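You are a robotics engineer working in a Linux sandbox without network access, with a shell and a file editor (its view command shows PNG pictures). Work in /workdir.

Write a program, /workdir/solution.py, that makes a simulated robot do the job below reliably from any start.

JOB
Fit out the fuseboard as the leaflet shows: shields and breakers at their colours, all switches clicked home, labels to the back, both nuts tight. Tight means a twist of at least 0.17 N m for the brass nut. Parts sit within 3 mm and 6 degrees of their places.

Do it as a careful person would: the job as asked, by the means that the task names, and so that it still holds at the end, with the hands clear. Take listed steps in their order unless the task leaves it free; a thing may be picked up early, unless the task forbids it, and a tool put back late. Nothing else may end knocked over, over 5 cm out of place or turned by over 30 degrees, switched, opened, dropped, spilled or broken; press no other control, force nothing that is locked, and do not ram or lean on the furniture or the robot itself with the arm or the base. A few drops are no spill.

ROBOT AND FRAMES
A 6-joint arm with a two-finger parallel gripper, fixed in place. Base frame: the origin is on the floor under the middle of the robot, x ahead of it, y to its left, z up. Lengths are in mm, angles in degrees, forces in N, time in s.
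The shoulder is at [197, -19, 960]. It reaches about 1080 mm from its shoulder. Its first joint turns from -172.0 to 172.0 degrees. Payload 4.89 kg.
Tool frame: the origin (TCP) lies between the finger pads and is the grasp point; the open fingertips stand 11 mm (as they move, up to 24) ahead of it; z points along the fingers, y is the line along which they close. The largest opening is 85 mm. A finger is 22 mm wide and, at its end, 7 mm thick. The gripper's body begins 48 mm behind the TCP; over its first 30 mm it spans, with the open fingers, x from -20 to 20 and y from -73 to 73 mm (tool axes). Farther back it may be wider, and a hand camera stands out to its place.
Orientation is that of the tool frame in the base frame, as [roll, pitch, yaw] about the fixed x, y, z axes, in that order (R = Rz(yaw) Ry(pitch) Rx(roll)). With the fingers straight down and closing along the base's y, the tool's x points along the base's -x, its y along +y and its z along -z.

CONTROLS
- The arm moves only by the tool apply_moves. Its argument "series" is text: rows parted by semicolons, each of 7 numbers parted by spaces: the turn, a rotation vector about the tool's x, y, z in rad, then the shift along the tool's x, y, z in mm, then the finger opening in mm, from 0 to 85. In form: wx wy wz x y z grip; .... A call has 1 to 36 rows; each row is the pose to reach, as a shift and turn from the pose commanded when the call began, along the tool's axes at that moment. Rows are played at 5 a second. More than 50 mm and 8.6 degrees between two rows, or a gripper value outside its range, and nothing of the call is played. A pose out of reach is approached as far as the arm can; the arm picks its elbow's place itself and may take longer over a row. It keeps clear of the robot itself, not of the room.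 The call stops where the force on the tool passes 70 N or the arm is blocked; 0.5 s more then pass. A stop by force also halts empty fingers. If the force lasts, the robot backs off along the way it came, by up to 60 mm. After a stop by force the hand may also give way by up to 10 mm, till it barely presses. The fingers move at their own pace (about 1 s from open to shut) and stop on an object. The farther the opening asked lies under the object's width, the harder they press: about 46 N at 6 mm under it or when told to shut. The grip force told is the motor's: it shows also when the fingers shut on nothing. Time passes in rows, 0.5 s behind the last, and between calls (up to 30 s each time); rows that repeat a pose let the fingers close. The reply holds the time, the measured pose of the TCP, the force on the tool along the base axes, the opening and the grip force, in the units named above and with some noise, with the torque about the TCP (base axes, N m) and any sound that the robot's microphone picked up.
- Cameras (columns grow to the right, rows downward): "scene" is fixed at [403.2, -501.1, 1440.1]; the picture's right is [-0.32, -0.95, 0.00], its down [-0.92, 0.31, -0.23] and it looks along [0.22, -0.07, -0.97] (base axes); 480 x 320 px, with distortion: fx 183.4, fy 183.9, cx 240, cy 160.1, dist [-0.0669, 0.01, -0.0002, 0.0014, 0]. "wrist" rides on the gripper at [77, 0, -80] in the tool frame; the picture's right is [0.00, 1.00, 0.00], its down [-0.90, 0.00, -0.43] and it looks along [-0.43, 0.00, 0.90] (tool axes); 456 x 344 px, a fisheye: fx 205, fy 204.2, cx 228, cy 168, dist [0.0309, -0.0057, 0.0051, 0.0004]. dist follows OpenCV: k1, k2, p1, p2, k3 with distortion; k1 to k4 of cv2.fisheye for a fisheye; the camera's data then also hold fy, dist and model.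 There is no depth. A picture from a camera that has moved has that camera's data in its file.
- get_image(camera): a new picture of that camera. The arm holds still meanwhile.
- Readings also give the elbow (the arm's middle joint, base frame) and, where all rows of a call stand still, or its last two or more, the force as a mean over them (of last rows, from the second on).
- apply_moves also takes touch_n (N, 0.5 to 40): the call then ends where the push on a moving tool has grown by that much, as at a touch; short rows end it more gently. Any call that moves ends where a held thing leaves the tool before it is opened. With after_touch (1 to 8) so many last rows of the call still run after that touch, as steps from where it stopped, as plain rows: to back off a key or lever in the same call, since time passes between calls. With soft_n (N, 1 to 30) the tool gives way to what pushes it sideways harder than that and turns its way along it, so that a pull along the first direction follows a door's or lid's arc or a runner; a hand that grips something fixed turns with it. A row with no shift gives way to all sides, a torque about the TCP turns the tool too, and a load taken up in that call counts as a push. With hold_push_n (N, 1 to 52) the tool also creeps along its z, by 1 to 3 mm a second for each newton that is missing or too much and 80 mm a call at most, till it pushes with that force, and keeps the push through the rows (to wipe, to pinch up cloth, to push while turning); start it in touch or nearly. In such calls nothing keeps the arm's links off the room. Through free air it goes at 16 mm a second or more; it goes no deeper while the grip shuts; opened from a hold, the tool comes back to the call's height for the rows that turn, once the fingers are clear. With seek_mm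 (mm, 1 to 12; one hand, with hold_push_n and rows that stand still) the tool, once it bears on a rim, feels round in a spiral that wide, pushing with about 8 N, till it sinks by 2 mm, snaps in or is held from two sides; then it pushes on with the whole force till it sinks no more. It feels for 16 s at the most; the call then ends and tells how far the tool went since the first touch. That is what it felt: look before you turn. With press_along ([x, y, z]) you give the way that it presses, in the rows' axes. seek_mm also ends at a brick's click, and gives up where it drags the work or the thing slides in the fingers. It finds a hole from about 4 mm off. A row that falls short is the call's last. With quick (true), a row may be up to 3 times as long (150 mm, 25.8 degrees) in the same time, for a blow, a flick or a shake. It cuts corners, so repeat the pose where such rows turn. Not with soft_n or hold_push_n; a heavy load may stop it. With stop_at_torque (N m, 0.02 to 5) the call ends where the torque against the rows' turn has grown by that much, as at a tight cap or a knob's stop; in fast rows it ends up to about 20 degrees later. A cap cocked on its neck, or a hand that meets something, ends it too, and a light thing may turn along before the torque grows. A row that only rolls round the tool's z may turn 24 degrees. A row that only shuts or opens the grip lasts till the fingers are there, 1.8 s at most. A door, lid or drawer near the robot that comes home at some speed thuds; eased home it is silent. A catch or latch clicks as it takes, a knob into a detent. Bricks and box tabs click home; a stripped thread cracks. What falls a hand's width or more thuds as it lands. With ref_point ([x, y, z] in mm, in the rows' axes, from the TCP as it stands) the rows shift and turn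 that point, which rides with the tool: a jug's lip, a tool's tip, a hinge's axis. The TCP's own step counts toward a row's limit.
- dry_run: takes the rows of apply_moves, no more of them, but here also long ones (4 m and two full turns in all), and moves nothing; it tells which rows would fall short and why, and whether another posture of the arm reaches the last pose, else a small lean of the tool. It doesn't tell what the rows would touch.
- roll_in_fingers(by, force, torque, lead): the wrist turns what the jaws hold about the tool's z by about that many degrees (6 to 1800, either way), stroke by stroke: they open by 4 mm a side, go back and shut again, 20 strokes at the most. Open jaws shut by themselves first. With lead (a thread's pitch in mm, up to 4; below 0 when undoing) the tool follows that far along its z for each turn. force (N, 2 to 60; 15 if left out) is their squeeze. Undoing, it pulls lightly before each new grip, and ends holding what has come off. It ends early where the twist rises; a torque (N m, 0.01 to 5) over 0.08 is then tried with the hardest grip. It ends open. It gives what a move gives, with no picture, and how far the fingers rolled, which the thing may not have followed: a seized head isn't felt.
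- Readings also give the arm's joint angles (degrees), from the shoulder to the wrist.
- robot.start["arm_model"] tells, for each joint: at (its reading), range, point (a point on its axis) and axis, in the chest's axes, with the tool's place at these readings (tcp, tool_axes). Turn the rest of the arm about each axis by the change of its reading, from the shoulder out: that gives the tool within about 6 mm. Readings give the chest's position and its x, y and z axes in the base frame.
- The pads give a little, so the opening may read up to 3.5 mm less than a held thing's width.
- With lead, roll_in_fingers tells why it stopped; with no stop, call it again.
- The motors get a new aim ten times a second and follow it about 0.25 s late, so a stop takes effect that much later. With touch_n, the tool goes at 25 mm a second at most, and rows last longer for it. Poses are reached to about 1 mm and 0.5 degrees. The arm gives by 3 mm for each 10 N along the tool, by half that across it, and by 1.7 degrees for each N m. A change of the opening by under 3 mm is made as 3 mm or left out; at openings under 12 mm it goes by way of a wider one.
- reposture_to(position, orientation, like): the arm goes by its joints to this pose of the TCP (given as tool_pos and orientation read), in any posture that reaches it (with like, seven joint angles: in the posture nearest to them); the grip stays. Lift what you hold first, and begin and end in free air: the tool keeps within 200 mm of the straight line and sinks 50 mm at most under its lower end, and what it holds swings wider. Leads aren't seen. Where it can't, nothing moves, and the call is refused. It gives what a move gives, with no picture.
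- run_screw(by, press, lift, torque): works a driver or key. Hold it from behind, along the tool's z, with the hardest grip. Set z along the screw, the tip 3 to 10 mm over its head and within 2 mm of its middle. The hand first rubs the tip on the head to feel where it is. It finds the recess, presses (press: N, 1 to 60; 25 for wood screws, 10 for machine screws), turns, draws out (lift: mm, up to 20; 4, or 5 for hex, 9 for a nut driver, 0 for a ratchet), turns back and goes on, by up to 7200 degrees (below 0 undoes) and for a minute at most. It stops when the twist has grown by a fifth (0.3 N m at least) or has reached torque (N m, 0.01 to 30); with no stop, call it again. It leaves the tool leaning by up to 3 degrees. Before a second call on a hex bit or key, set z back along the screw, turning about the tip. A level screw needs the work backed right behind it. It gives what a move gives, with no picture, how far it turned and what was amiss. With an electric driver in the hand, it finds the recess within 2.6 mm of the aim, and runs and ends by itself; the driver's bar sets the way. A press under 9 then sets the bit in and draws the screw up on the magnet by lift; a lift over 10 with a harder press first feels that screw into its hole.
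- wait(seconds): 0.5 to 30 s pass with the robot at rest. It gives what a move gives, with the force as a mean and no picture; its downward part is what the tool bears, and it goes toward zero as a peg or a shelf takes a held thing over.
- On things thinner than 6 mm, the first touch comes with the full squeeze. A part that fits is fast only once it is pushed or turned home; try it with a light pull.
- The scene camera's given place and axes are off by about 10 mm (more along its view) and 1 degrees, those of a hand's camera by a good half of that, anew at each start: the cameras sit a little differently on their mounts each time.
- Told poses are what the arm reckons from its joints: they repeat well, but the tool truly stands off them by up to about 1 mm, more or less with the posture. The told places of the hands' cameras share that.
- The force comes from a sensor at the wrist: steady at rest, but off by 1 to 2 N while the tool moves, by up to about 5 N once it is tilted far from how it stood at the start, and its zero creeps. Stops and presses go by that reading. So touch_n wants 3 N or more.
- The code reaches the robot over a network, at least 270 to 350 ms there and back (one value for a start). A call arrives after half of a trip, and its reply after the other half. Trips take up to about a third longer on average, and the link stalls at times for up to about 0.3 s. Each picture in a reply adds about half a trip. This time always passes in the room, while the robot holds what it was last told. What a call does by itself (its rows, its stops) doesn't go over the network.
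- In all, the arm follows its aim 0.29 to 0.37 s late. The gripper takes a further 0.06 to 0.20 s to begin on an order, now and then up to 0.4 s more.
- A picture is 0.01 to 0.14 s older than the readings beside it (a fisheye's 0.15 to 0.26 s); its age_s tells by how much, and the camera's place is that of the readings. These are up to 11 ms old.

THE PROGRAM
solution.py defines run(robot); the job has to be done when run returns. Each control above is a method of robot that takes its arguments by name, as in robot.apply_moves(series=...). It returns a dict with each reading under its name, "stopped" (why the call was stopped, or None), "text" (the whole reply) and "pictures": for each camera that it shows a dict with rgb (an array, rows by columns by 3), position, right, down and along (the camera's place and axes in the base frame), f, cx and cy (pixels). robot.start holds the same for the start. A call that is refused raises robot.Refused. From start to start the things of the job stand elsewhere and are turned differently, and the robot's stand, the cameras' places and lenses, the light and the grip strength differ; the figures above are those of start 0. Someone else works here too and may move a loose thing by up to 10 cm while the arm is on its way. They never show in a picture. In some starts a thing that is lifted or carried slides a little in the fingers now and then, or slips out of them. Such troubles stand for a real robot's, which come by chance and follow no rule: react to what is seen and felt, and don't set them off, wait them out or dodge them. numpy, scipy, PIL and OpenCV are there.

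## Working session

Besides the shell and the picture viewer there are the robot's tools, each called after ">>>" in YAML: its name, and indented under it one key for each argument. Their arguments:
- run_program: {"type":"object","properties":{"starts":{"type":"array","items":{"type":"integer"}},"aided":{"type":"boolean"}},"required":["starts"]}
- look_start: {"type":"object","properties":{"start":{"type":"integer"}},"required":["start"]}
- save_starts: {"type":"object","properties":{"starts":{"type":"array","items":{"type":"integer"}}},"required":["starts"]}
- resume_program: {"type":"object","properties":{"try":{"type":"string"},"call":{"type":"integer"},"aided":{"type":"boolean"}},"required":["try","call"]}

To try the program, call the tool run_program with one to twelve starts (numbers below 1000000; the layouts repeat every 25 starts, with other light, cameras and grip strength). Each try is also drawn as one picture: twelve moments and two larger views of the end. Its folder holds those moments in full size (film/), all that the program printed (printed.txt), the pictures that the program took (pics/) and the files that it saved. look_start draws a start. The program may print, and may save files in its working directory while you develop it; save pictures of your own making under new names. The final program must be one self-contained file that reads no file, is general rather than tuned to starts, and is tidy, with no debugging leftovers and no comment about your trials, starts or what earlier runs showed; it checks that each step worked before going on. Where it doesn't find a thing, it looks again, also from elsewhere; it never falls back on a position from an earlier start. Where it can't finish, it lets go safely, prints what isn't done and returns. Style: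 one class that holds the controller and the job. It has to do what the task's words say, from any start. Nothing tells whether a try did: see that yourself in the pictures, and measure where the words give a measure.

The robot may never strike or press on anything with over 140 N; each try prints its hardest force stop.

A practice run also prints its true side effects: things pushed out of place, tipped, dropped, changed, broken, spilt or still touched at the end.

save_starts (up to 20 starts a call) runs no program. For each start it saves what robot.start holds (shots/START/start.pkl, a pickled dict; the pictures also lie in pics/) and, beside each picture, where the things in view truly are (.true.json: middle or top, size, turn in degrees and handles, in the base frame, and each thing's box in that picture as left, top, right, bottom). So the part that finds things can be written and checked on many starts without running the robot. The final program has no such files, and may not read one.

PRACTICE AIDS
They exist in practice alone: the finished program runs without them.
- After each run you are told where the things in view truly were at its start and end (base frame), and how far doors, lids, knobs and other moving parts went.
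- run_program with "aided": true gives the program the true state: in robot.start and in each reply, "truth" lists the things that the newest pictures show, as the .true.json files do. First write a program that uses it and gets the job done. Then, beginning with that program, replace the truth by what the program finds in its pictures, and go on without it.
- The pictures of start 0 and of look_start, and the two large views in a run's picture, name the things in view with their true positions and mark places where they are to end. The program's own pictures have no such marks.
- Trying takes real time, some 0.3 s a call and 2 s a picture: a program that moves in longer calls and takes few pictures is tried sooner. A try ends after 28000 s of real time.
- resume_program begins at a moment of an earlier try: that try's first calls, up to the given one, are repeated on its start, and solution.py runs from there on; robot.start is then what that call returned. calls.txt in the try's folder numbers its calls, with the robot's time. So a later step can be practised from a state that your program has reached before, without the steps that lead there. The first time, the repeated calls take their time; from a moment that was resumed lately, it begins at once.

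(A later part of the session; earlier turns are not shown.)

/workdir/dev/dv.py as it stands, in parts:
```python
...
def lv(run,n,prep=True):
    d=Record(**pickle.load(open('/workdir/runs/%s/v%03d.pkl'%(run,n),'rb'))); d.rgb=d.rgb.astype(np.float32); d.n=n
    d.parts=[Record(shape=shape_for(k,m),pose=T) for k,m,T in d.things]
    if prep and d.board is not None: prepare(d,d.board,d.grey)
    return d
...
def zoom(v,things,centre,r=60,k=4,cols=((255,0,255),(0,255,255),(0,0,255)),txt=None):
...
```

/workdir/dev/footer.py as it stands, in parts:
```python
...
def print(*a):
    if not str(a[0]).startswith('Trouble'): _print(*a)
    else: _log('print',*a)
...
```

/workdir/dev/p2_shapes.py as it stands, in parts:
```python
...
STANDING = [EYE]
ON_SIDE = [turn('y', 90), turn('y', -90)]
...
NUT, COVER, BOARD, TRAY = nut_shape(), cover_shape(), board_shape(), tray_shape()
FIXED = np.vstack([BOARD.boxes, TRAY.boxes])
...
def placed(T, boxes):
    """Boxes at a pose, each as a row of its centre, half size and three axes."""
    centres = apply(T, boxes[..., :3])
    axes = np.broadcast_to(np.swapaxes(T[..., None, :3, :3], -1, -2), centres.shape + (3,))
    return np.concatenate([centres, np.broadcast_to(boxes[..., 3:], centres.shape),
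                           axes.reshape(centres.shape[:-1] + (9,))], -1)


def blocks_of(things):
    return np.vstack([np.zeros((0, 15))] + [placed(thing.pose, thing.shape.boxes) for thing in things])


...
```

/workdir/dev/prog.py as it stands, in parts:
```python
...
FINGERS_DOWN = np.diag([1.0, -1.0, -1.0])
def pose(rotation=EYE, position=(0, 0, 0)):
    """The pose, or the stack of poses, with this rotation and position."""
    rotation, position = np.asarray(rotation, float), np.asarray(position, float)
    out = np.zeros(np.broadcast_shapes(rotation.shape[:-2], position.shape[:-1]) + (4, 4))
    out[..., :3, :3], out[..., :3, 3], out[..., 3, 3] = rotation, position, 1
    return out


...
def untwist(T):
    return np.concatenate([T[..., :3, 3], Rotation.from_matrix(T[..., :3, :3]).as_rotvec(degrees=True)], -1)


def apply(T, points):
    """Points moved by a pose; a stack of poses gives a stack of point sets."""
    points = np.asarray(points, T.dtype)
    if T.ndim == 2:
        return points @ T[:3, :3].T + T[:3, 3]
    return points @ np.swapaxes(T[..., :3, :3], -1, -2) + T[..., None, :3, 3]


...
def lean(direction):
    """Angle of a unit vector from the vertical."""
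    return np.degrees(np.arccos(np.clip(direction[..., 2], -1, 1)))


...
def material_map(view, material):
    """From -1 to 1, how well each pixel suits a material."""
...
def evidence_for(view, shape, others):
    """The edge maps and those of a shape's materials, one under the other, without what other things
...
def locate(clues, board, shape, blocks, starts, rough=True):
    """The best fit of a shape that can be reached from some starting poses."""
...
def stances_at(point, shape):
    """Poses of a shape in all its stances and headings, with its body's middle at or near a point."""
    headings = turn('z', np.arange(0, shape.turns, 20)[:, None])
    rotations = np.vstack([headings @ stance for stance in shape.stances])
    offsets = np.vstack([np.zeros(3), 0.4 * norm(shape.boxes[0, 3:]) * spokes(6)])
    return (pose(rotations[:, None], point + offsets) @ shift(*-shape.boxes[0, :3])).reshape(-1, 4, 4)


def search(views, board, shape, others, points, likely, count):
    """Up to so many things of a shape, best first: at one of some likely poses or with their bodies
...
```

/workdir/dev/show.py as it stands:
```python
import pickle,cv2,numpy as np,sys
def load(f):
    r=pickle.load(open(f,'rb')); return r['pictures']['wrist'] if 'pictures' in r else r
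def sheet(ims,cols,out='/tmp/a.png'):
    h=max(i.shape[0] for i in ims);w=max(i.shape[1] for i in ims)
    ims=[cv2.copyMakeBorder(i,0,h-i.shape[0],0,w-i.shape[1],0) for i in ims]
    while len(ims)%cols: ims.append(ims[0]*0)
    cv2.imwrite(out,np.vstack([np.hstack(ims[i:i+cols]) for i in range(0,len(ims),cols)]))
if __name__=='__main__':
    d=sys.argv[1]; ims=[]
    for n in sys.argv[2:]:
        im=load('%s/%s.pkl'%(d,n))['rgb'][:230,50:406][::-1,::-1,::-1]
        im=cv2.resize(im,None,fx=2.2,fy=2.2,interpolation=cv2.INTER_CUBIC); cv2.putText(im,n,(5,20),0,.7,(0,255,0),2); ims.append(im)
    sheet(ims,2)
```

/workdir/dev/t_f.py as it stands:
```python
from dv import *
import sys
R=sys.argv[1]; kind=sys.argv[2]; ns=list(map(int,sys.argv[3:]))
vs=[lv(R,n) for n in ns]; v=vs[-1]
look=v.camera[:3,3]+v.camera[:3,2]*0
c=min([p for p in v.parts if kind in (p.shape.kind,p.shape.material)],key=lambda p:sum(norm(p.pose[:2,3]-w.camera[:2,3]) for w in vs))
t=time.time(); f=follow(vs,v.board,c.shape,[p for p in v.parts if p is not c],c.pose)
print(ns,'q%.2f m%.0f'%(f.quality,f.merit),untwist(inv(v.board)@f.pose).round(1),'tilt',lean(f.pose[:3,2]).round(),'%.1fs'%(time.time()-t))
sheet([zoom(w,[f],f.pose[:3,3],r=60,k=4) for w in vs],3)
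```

```bash
cd /workdir; sed -n '1,4p;138,146p;160,178p;226,262p' runs/017_start17/log.txt | cut -c1-175 | grep -v "refit\|height"; echo ---- 3; sed -n '70,96p' runs/017_start3/log.txt | cut -c1-165 | grep -v refit; echo ---- 6; sed -n '314,350p' runs/017_start6/log.txt | cut -c1-165 | grep -v "refit\|height"
```

```text
  30 board [ 490.  -548.7  749.1   -0.     0.  -135.1] [-1.8 -2.8  0.5 -0.3 -0.4  0.3]
  86     search cover want 1: q0.89(0.3 -160.9 5.7|-1 0 0)
  86     search breaker want 6: q0.91(226.0 -23.2 36.7|1 -0 1) q0.90(286.1 -23.5 36.8|-0 0 -1) q0.88(296.2 -201.4 11.7|-0 -90 2) q0.87(342.2 -85.2 10.9|-125 -2 -124) q0.87(346
  86     search main want 1: q0.73(-308.3 92.2 21.0|-90 -65 -82)
 633     follow nut v[78, 75, 79, 76] q0.91 a1426 (-175.2 94.7 10.1|-1 -9 -168) moved 0.8/0.9 ERR(-1 -0 -2 t6/0)
 633     search breaker want 1: q0.62(225.9 -22.6 36.3|1 -0 1)
 633 == advance red breaker call 257
 648     follow breaker v[94, 95] q0.59 a7068 (226.0 -23.4 35.5|-1 -1 1) moved 1.0/1.6 ERR(-1 -0 -2 t1/0)
 648     follow breaker v[94, 95] q0.58 a7066 (225.9 -23.6 35.4|-1 -1 0) moved 1.3/1.9 ERR(-1 -0 -2 t1/0)
 648 print Trouble: no grasp for the red breaker
 648 !! TROUBLE no grasp for the red breaker
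 652 == advance red breaker call 262
 652 == hunt True
 749     follow breaker v[119, 103, 118, 117] q0.89 a9558 (226.0 -22.7 36.3|1 -0 1) moved 0.4/1.9 ERR(-1 0 -2 t1/0)
 749     search breaker want 1: 
 749 == advance red breaker call 310
 749 == hunt False
 830     follow cover v[131, 130, 132, 129] q0.90 a40986 (0.1 -160.2 5.3|-0 0 0) moved 0.4/0.5 ERR(-0 0 -3 t0/0)
 830     follow breaker v[133, 134, 132] q0.92 a6031 (295.9 -201.1 11.6|0 -90 1) moved 0.5/1.8 ERR(0 0 -2 t90/90)
 830     follow breaker v[135, 136, 134, 138] q0.87 a7540 (342.0 -85.2 11.1|-127 -4 -124) moved 0.2/2.1 ERR(-0 0 -3 t91/90)
 830     follow breaker v[137, 135, 136, 138] q0.88 a10352 (346.5 -22.4 35.7|1 -1 -1) moved 0.5/0.8 ERR(-0 1 -2 t1/0)
 830     follow main v[124, 123, 125, 126] q0.75 a10895 (-308.1 93.9 19.7|-90 -65 -83) moved 0.5/0.3 ERR(-0 -0 -2 t97/98)
 830     follow nut v[124, 123, 126, 129] q0.96 a1825 (-274.0 -15.6 9.1|-5 -3 118) moved 0.8/11.8 ERR(-1 -0 -3 t5/0)
 830     follow nut v[123, 120, 124, 129] q0.91 a1530 (-175.7 94.3 10.7|-3 -9 -168) moved 0.7/1.2 ERR(-1 -1 -1 t6/0)
 830     follow breaker v[138, 136, 122, 137] q0.91 a11279 (226.1 -22.3 35.7|1 -1 1) moved 0.8/1.0 ERR(-0 1 -2 t1/0)
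 830     search breaker want 1: q0.62(225.8 -22.5 35.8|0 -1 1)
 830 == advance red breaker call 348
 843     follow breaker v[139, 140] q0.58 a7103 (226.3 -22.8 35.8|0 -1 0) moved 0.6/0.8 ERR(-0 0 -2 t1/0)
 843     follow breaker v[139, 140] q0.59 a7096 (226.3 -22.5 35.8|0 -1 0) moved 0.3/0.7 ERR(-0 1 -2 t1/0)
 843 print Trouble: no grasp for the red breaker
 843 !! TROUBLE no grasp for the red breaker
 847 == advance red breaker call 353
 977 == advance red breaker call 413
 977 == hunt True
 994     follow breaker v[173, 172] q0.89 a3278 (295.7 -201.1 11.3|-2 -88 3) moved 0.3/0.7 ERR(-0 0 -3 t88/90)
 994     follow breaker v[169, 173, 172, 171] q0.86 a6647 (342.1 -85.2 10.9|-124 -4 -126) moved 0.1/0.4 ERR(-0 0 -3 t89/90)
 994     follow breaker v[169, 170, 173, 171] q0.85 a8832 (346.2 -22.6 35.9|1 -1 -0) moved 0.2/0.3 ERR(-1 1 -2 t1/0)
 994     follow breaker v[170, 171, 169, 172] q0.89 a11505 (226.2 -22.7 35.8|0 -0 -1) moved 0.5/2.1 ERR(-0 0 -2 t0/0)
 994     search breaker want 1: q0.68(162.5 -152.9 23.5|124 7 -122)
 994 == advance red breaker call 423
1006     follow breaker v[174, 175] q0.66 a6606 (162.5 -152.8 23.7|125 8 -123) moved 0.2/1.8 ERR(-0 0 -2 t91/90)
1006   pick breaker (162.5 -152.8 23.7|125 8 -123) w52/68 lean 31/60 -> (226.0 -143.5 35.8|0 -0 180)
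1012     follow breaker v[176] q0.80 a3472 (165.5 -152.2 22.7|126 8 -123) moved 3.2/0.4 ERR(3 1 -3 t91/90)
1021     gap 52.0 (162.5 -152.8 23.9|124 7 -124)  ERR(-0 0 -2 t90/90)
1029     follow_in_hand breaker v177 q0.81 a5136 (227.1 -143.4 83.8|-0 0 180) moved 0.6/0.0 ERR(-1 0 -1 t0/0) prior ERR(-1 -0 -1 t0/0)
1037     call (242.8 -143.7 55.0) F [-0.7 -1.4 -0.3] g 52.0 row 23: TOUCH; the commanded pose now lies on the row's line
1041 == advance red breaker call 439
1048     follow breaker v[178, 179] q0.87 a7005 (226.3 -143.1 35.6|-0 1 -180) moved 1.5/0.7 ERR(-1 1 -2 t1/0)
1048   pick breaker (226.3 -143.1 35.6|-0 1 -180) w52/68 lean 1/0 -> (-68.0 0.0 59.3|0 0 0)
1052     follow breaker v[180] q0.87 a3324 (228.1 -143.3 31.9|-2 -0 -179) moved 4.0/1.4 ERR(1 1 -6 t1/0)
1062     gap 52.0 (226.6 -142.9 34.7|0 -0 180)  ERR(-1 1 -3 t0/0)
1072     follow_in_hand breaker v181 q0.75 a5693 (-68.8 -0.2 107.6|-0 -0 -0) moved 0.5/0.0 ERR(-1 0 -3 t0/0) prior ERR(-1 0 -4 t0/0)
1080     call (-68.0 0.2 87.8) F [-0.8 -0.6  0.6] g 52.0 row 23: TOUCH; the commanded pose now lies on the row's line
1085     call (-68.5 0.4 86.6) F [-2.2 -6.9 22.8] g 52.0  heard: snap
1090     fast True
1090 == advance red breaker call 458
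1096     follow breaker v[182, 183] q0.63 a7111 (-68.3 -0.1 59.0|-1 0 -0) moved 0.4/0.8 ERR(-0 -1 -3 t1/0)
1096    DONE red breaker [ 0.3 -0.3  0.8] [0. 1. 0. 0. 0. 0.]
1096 == advance yellow breaker call 462
1105     follow breaker v[184, 185] q0.89 a7192 (345.0 -22.8 36.2|0 -0 1) moved 0.7/1.6 ERR(-1 0 -2 t0/0)
1105     follow breaker v[184, 185] q0.84 a5192 (341.5 -85.3 11.1|-126 -3 -125) moved 0.3/1.1 ERR(-1 -0 -3 t90/90)
1105   pick breaker (345.0 -22.8 36.2|0 -0 1) w52/68 lean 0/0 -> (-38.0 -0.0 59.3|0 0 -0)
1112     follow breaker v[186] q0.88 a3482 (344.2 -24.6 38.8|-4 -2 -1) moved 3.3/5.3 ERR(-2 -2 1 t5/0)
1122     gap 52.0 (345.2 -22.6 36.0|0 0 1)  ERR(-1 0 -2 t0/0)
---- 3
 341    DONE blue shield [ 0.7 -0.3  2.2] 
 341 == advance orange shield call 131
 350     follow orange_sh v[50, 51] q0.98 a3823 (-285.0 -74.1 7.1|1 0 -180) moved 0.2/1.0 ERR(0 -0 -0 t1/0)
 350     follow nut v[50, 51] q0.94 a1195 (-245.2 6.1 9.6|-1 6 58) moved 0.4/6.1 ERR(0 -0 -1 t6/0)
 350   pick orange_sh (-285.0 -74.1 7.1|1 0 -180) w58/74 lean 1/0 -> (22.0 0.0 42.0|0 -0 180)
 354     follow orange_sh v[52] q1.00 a2015 (-284.4 -74.1 6.6|5 1 -180) moved 0.8/2.9 ERR(1 -0 -1 t4/0)
 367     gap 73.6 (-285.0 -74.1 7.1|-0 0 -180)  ERR(1 -0 -0 t0/0)
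 367 print Trouble: the grasp on a shield failed
 367 !! TROUBLE the grasp on a shield failed
 369 == advance orange shield call 143
 376     follow orange_sh v[53, 54] q-0.31 a1930 (-262.2 -79.5 0.4|132 22 -102) moved 24.4/105.7 ERR(90 -24 -7 t104/0)
 376 print Trouble: a shield is not where it was
 376 !! TROUBLE a shield is not where it was
 379 == advance orange shield call 148
 379 == hunt True
 398     follow main v[57, 56, 58] q0.82 a8276 (-389.8 34.7 16.1|6 -108 6) moved 0.6/0.4 ERR(-0 0 -1 t108/108)
 398     follow white_sh v[59, 58] q0.99 a2422 (-260.9 -214.6 6.7|-2 -2 -102) moved 0.5/0.5 ERR(-0 -0 -0 t2/0)
 398     follow nut v[56, 55, 57, 59] q0.95 a1544 (-244.7 6.2 9.3|-2 4 58) moved 0.5/2.4 ERR(0 0 -1 t4/0)
 398     follow nut v[56, 57, 55] q0.92 a1079 (-276.6 59.2 9.8|-3 -5 -87) moved 0.6/1.7 ERR(0 0 -0 t5/0)
 398     search orange_sh want 1: q0.95(-352.2 -55.6 7.0|-4 2 -177)
 398 == advance orange shield call 158
 407     follow orange_sh v[60, 61] q0.97 a3923 (-352.3 -55.7 6.7|-2 1 -178) moved 0.4/1.5 ERR(-0 -0 -0 t1/0)
 407   pick orange_sh (-352.3 -55.7 6.7|-2 1 -178) w58/67 lean 1/0 -> (22.0 0.0 42.0|0 -0 180)
 413     follow orange_sh v[62] q1.01 a2018 (-351.5 -55.6 6.2|3 1 -177) moved 0.9/3.3 ERR(0 -0 -1 t2/0)
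 423     gap 58.0 (-352.1 -55.7 6.9|-0 0 -178)  ERR(-0 -0 -0 t0/0)
 430     follow_in_hand orange_sh v63 q0.75 a3752 (22.7 -0.8 70.5|-0 0 180) moved 0.3/0.0 ERR(-0 -1 -1 t0/0) prior ERR(0 -1 -0 t0/0)
---- 6
1389     call (-258.5 -65.0 39.7) F [ 0.  -0.8  0.3] g 24.0 row 7: TOUCH; the commanded pose now lies on the row's line,
1393 == advance right nut call 506
1400     follow nut v[150, 151] q0.81 a1381 (-247.1 -61.8 9.0|7 -4 65) moved 11.2/174.5 ERR(-1 1 -3 t7/88)
1400   pick nut (-247.1 -61.8 9.0|7 -4 65) w25/41 lean 7/0 -> (148.0 0.0 71.8|0 -0 15)
1404     follow nut v[152] q0.86 a772 (-246.6 -68.7 20.3|3 28 -123) moved 13.2/169.1 ERR(0 -6 9 t23/88)
1416     gap 40.4 (-246.8 -61.9 9.4|0 -0 65)  ERR(-0 1 -2 t0/88)
1416 print Trouble: the grasp on a nut failed
1416 !! TROUBLE the grasp on a nut failed
1418 == advance right nut call 518
1424     follow nut v[153, 154] q0.76 a1408 (-247.0 -62.2 8.4|2 -1 66) moved 1.1/2.5 ERR(0 0 -3 t3/88)
1424   pick nut (-247.0 -62.2 8.4|2 -1 66) w25/41 lean 3/0 -> (148.0 0.0 71.8|0 -0 45)
1429     follow nut v[155] q0.85 a721 (-247.9 -64.1 14.6|5 -14 89) moved 6.5/26.5 ERR(-1 -2 3 t14/88)
1437     gap 24.8 (-247.1 -61.6 9.0|0 -0 66)  ERR(0 1 -3 t0/88)
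1445     follow_in_hand nut v156 q0.56 a1324 (147.7 0.6 107.1|-0 0 45) moved 0.1/0.0 ERR(1 1 -3 t0/90) prior ERR(1 1 -3 t0/90)
1450     call (147.9 0.2 102.0) F [-0.5 -0.5  0.5] g 24.8 row 10: TOUCH; the commanded pose now lies on the row's line
1468     call (142.3 4.5 100.7) F [-0.5 -1.1  8. ] g 24.4  the tool went since the first touch: [6.7, 0.8, -1.2]
1484     call (134.6 11.2 95.8) F [-1.3  0.5  5.9] g 24.4 row 3: SANK; the commanded pose is now the measured one the tool went since the first touch: [10.2, 0.8, -4
1504     call (138.6 10.2 99.4) F [-0.4 -0.9  0.5] g 0.0 the grip shut on nothing fingers rolled: 150.0
1508 == advance right nut call 537
1515     follow nut v[157, 158] q0.00 a0 (143.6 -7.4 45.7|-13 7 156) moved 27.4/111.5 ERR(-1 -45 -26 t11/0)
1515 print Trouble: a nut is not where it was
1515 !! TROUBLE a nut is not where it was
1518 == advance right nut call 542
1518 == hunt True
1538     search nut want 1: q0.63(143.2 37.8 71.5|9 -7 167)
1538 == advance right nut call 552
1549     follow nut v[164, 165] q0.63 a1430 (143.8 37.4 71.6|-1 3 -12) moved 0.7/179.6 ERR(-0 -0 0 t3/0)
1549   pick nut (143.8 37.4 71.6|-1 3 -12) w25/41 lean 3/0 -> (148.0 0.0 71.8|0 0 -15)
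1554     follow nut v[166] q0.63 a697 (144.7 38.3 68.1|-5 1 -25) moved 3.8/14.4 ERR(1 1 -3 t5/0)
1562     gap 24.4 (144.1 37.3 71.3|0 -0 -12)  ERR(-0 -0 -0 t0/0)
1568     follow_in_hand nut v167 q0.61 a1320 (147.7 -0.3 106.9|-0 0 -15) moved 0.1/0.0 ERR(-1 -1 -1 t1/0) prior ERR(-1 -1 -1 t1/0)
1573     call (147.6 1.4 100.8) F [-0.3 -0.9  0.7] g 24.4 row 10: TOUCH; the commanded pose now lies on the row's line
```

```bash
cd /workdir; grep -h " board " runs/017_start*/log.txt | cut -c1-90; for s in 1 2 3 6 7 10 17; do f=runs/017_start$s/log.txt; echo "s$s picks $(grep -c ' pick ' $f) seeks $(grep -c 'since the first' $f) nothome $(grep -c 'not home' $f) fastFalse $(grep -c 'fast False' $f) hunts $(grep -c '== hunt' $f)"; done; grep "not home" runs/017_start*/log.txt | cut -c10-100 | sed 's/log.txt//'; sed -n '304,313p' runs/017_start6/log.txt | cut -c1-160; cd dev; python t_f.py 017_start6 nut 150 151
```

```text
  27 board [ 383.4 -513.4  751.    -0.     0.  -135.1] [  4.7  -3.4 -12.9  -0.3  -0.2   0.
  27 board [ 453.9 -513.8  751.    -0.     0.  -135.1] [ 1.3  1.3  7.5 -0.1 -0.4 -0.2]
  29 board [ 348.7 -548.9  750.5   -0.     0.  -135. ] [ 4.3 -1.6  0.5 -0.  -0.5  0.3]
  30 board [ 490.  -548.7  749.1   -0.     0.  -135.1] [-1.8 -2.8  0.5 -0.3 -0.4  0.3]
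  32 board [ 489.7 -548.8  751.    -0.     0.  -135.1] [ 4.7 -0.1  3.3 -0.3  0.2  0.2]
  28 board [ 418.7 -619.9  750.3   -0.     0.  -135.1] [ 8.4 -4.2  4.4  0.   0.6  0.4]
  28 board [ 454.3 -513.6  749.4   -0.     0.  -135. ] [ 3.5 -3.9 -2.8 -0.5  0.1 -0. ]
  28 board [ 418.8 -618.5  750.3    0.     0.  -135. ] [ 2.8 -2.5  2.6 -0.3  0.3 -0.1]
  30 board [ 454.2 -583.8  750.8   -0.     0.  -135.1] [ 6.5  0.3 -3.3 -0.6 -0.3 -0.3]
  27 board [ 348.3 -618.7  751.4    0.     0.  -135. ] [-0.2 -3.4 -2.8 -0.2 -0.1  0.6]
  29 board [ 347.9 -690.3  751.    -0.     0.  -135. ] [ 4.  -1.4 -6.3 -0.2  0.2  0.3]
  29 board [ 454.4 -583.7  751.1    0.     0.  -135. ] [ 1.6 -5.1  8.4  0.1 -0.2 -0.1]
s1 picks 13 seeks 0 nothome 0 fastFalse 0 hunts 11
s2 picks 18 seeks 3 nothome 0 fastFalse 0 hunts 0
s3 picks 23 seeks 4 nothome 0 fastFalse 0 hunts 1
s6 picks 24 seeks 9 nothome 0 fastFalse 0 hunts 1
s7 picks 19 seeks 4 nothome 0 fastFalse 0 hunts 0
s10 picks 22 seeks 4 nothome 0 fastFalse 0 hunts 0
s17 picks 24 seeks 4 nothome 0 fastFalse 0 hunts 9
1345 == advance left nut call 484
1351     follow nut v[143, 144] q0.54 a1441 (-148.5 -0.5 71.3|6 -5 -151) moved 0.9/76.1 ERR(-0 -0 -0 t6/0)
1351    DONE left nut [ 0.7 -0.5  5.9] 
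1351 == advance right nut call 488
1362     follow nut v[145, 146] q0.68 a1429 (-316.9 118.1 3.3|-23 -7 -105) moved 3.0/72.4 ERR(-1 0 3 t20/88)
1362   pick nut (-316.9 118.1 3.3|-23 -7 -105) w25/41 lean 13/15 -> (-258.0 -63.0 10.5|0 0 -120)
1367     follow nut v[147] q0.71 a705 (-318.0 118.8 -1.5|-10 27 65) moved 5.0/173.0 ERR(-2 1 -2 t27/88)
1376     gap 24.0 (-316.8 118.1 3.3|-23 -7 -105)  ERR(-1 0 3 t20/88)
1382     follow_in_hand nut v148 q0.69 a1273 (-258.2 -61.6 29.9|-4 -4 -120) moved 5.2/4.4 ERR(-0 2 -2 t5/74) prior ERR(-1 -0 3 t0/74)
1385     follow_in_hand nut v149 q0.69 a1272 (-258.2 -62.3 34.5|-0 0 -120) moved 0.1/0.0 ERR(0 2 -2 t0/69) prior ERR(0 2 -2 t0/69)
[150, 151] q0.81 m2086 [-247.1  -61.8    9.     6.7   -4.1   65.2] tilt 7.0 0.1s
```

View /tmp/a.png

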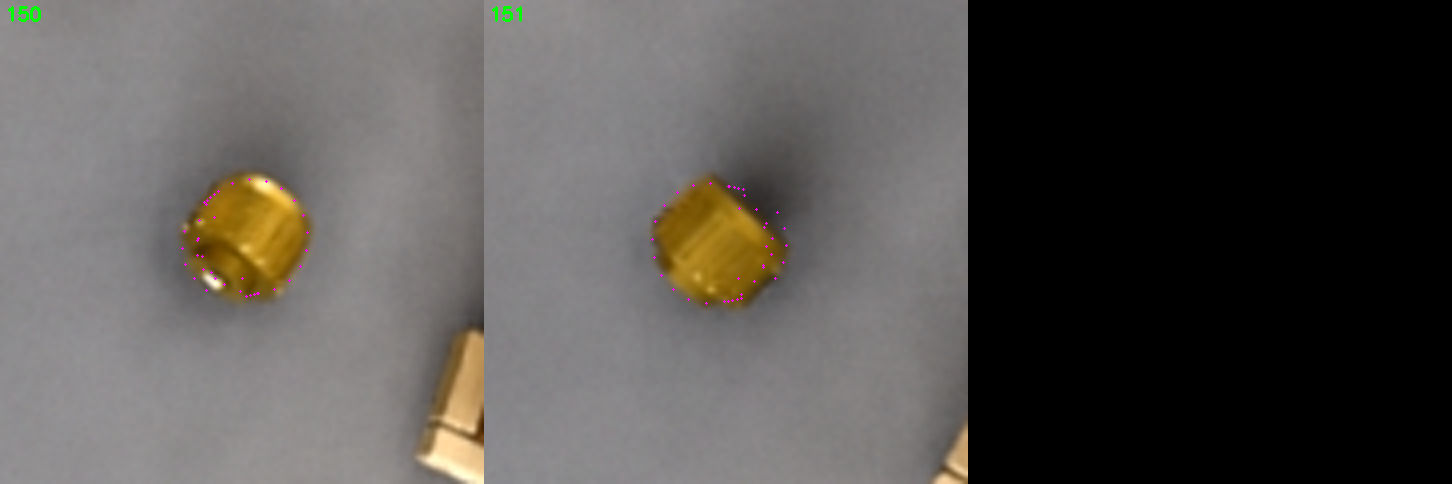

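```bash
cd /workdir/dev; cat > t_nut.py <<'E'
from dv import *
import re,glob,sys
np.set_printoptions(linewidth=200,suppress=True,precision=1)
for f in sorted(glob.glob('../runs/01[7-9]_*/log.txt')):
    R=f.split('/')[2]
    for l in open(f):
        m=re.search(r'follow nut v\[([\d, ]+)\] q(\S+) a\S+ \((\S+) (\S+) (\S+)\|.* t\d+/(\d+)',l)
        if not m: continue
        ns=eval('['+m[1]+']'); tilt=int(m[6]); pos=np.array([float(m[k]) for k in (3,4,5)])
        if len(ns)!=2 or (tilt<20 and (pos[2]>40 or ns[0]%3)): continue
        vs=[lv(R,n) for n in ns]; v=vs[-1]; P=apply(v.board,pos)
        o=[p for p in v.parts if norm(p.pose[:3,3]-P)>20 or p.shape is not NUT]
        clues=[evidence_for(w,NUT,blocks_of(o)) for w in vs]; solid=np.vstack([placed(v.board,FIXED),blocks_of(o)])
        out=[]
        for st in (STANDING,ON_SIDE,[FINGERS_DOWN]):
            sh=Record(**vars(NUT)); sh.stances=st
            r=locate(clues,v.board,NUT,solid,stances_at(P,sh)); out.append('t%3.0f q%.2f s%.2f m%4.0f'%(lean(r.pose[:3,2]),r.quality,r.share,r.merit))
        print(R[4:],ns,'true',tilt,'|',' | '.join(out))
E
python t_nut.py
```

```text
start1 [30, 31] true 0 | t  5 q0.95 s0.79 m2311 | t 76 q0.76 s0.59 m1667 | t  5 q0.95 s0.78 m2278
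start1 [150, 149] true 88 | t  4 q0.64 s0.66 m 570 | t 89 q0.74 s0.85 m 688 | t177 q0.62 s0.73 m 596
start1 [168, 169] true 88 | t 18 q0.63 s0.67 m 653 | t 93 q0.71 s0.80 m 713 | t  8 q0.60 s0.64 m 566
start1 [194, 195] true 88 | t 19 q0.67 s0.70 m 591 | t 90 q0.77 s0.87 m 752 | t179 q0.60 s0.67 m 604
start1 [214, 213] true 88 | t  7 q0.62 s0.67 m 589 | t 88 q0.72 s0.82 m 708 | t  8 q0.61 s0.68 m 550
start10 [117, 118] true 0 | t  5 q0.88 s0.79 m1784 | t 71 q0.65 s0.58 m1074 | t  6 q0.89 s0.81 m1786
start2 [105, 106] true 0 | t  5 q0.93 s0.83 m2134 | t 72 q0.73 s0.59 m1521 | t  5 q0.93 s0.83 m2125
start3 [135, 136] true 0 | t  5 q0.94 s0.84 m1662 | t 97 q0.72 s0.64 m1180 | t  6 q0.93 s0.84 m1648
start3 [135, 136] true 0 | t  6 q0.89 s0.75 m1683 | t 93 q0.74 s0.65 m1191 | t  9 q0.88 s0.77 m1636
start3 [150, 151] true 0 | t  4 q0.90 s0.77 m2459 | t  6 q0.90 s0.77 m2362 | t  4 q0.92 s0.80 m2483
start3 [150, 151] true 0 | t  5 q0.92 s0.77 m2525 | t 64 q0.72 s0.56 m1790 | t  7 q0.92 s0.77 m2557
start3 [156, 157] true 0 | t  4 q0.91 s0.72 m2619 | t  8 q0.90 s0.73 m2361 | t  5 q0.92 s0.76 m2600
start6 [118, 119] true 88 | t 19 q0.61 s0.68 m 695 | t 88 q0.68 s0.81 m 821 | t 13 q0.58 s0.67 m 590
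start6 [139, 140] true 88 | t 11 q0.71 s0.69 m1215 | t 88 q0.72 s0.74 m1193 | t 43 q0.65 s0.64 m1065
start6 [145, 146] true 88 | t 22 q0.69 s0.64 m1460 | t 86 q0.66 s0.66 m1269 | t 11 q0.65 s0.57 m1383
start6 [150, 151] true 88 | t  4 q0.81 s0.62 m2139 | t 87 q0.87 s0.84 m2160 | t 15 q0.75 s0.56 m2007
start6 [153, 154] true 88 | t  7 q0.77 s0.57 m2079 | t 87 q0.86 s0.83 m2175 | t  7 q0.77 s0.56 m2079
```

```bash
cd /workdir/dev; cat > t_nut2.py <<'E'
from dv import *
ims=[]
for R,ns,pos in (('017_start6',(139,140),(-316,118,1)),('017_start6',(145,146),(-316,118,1)),('017_start6',(153,154),(-247,-62,12))):
    vs=[lv(R,n) for n in ns]; v=vs[-1]; P=apply(v.board,pos)
    o=[p for p in v.parts if norm(p.pose[:3,3]-P)>20 or p.shape is not NUT]
    clues=[evidence_for(w,NUT,blocks_of(o)) for w in vs]; solid=np.vstack([placed(v.board,FIXED),blocks_of(o)])
    sh=Record(**vars(NUT)); sh.stances=ON_SIDE
    r=locate(clues,v.board,NUT,solid,stances_at(P,sh)); print(untwist(inv(v.board)@r.pose).round(1))
    for w in vs:
        ims.append(zoom(w,[r],r.pose[:3,3],r=26,k=6))
        u=Record(**vars(w)); u.rgb=np.repeat((material_map(w,'brass')[...,None]+1)*127,3,2); ims.append(zoom(u,[r],r.pose[:3,3],r=26,k=6))
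sheet(ims,4)
E
python t_nut2.py
```

```text
[-316.5  121.7   -0.8   64.4   72.2  -74.6]
[-315.6  118.8   -0.6   82.    15.6 -154.2]
[-247.5  -63.    12.   -74.6  -62.   -79.1]
```

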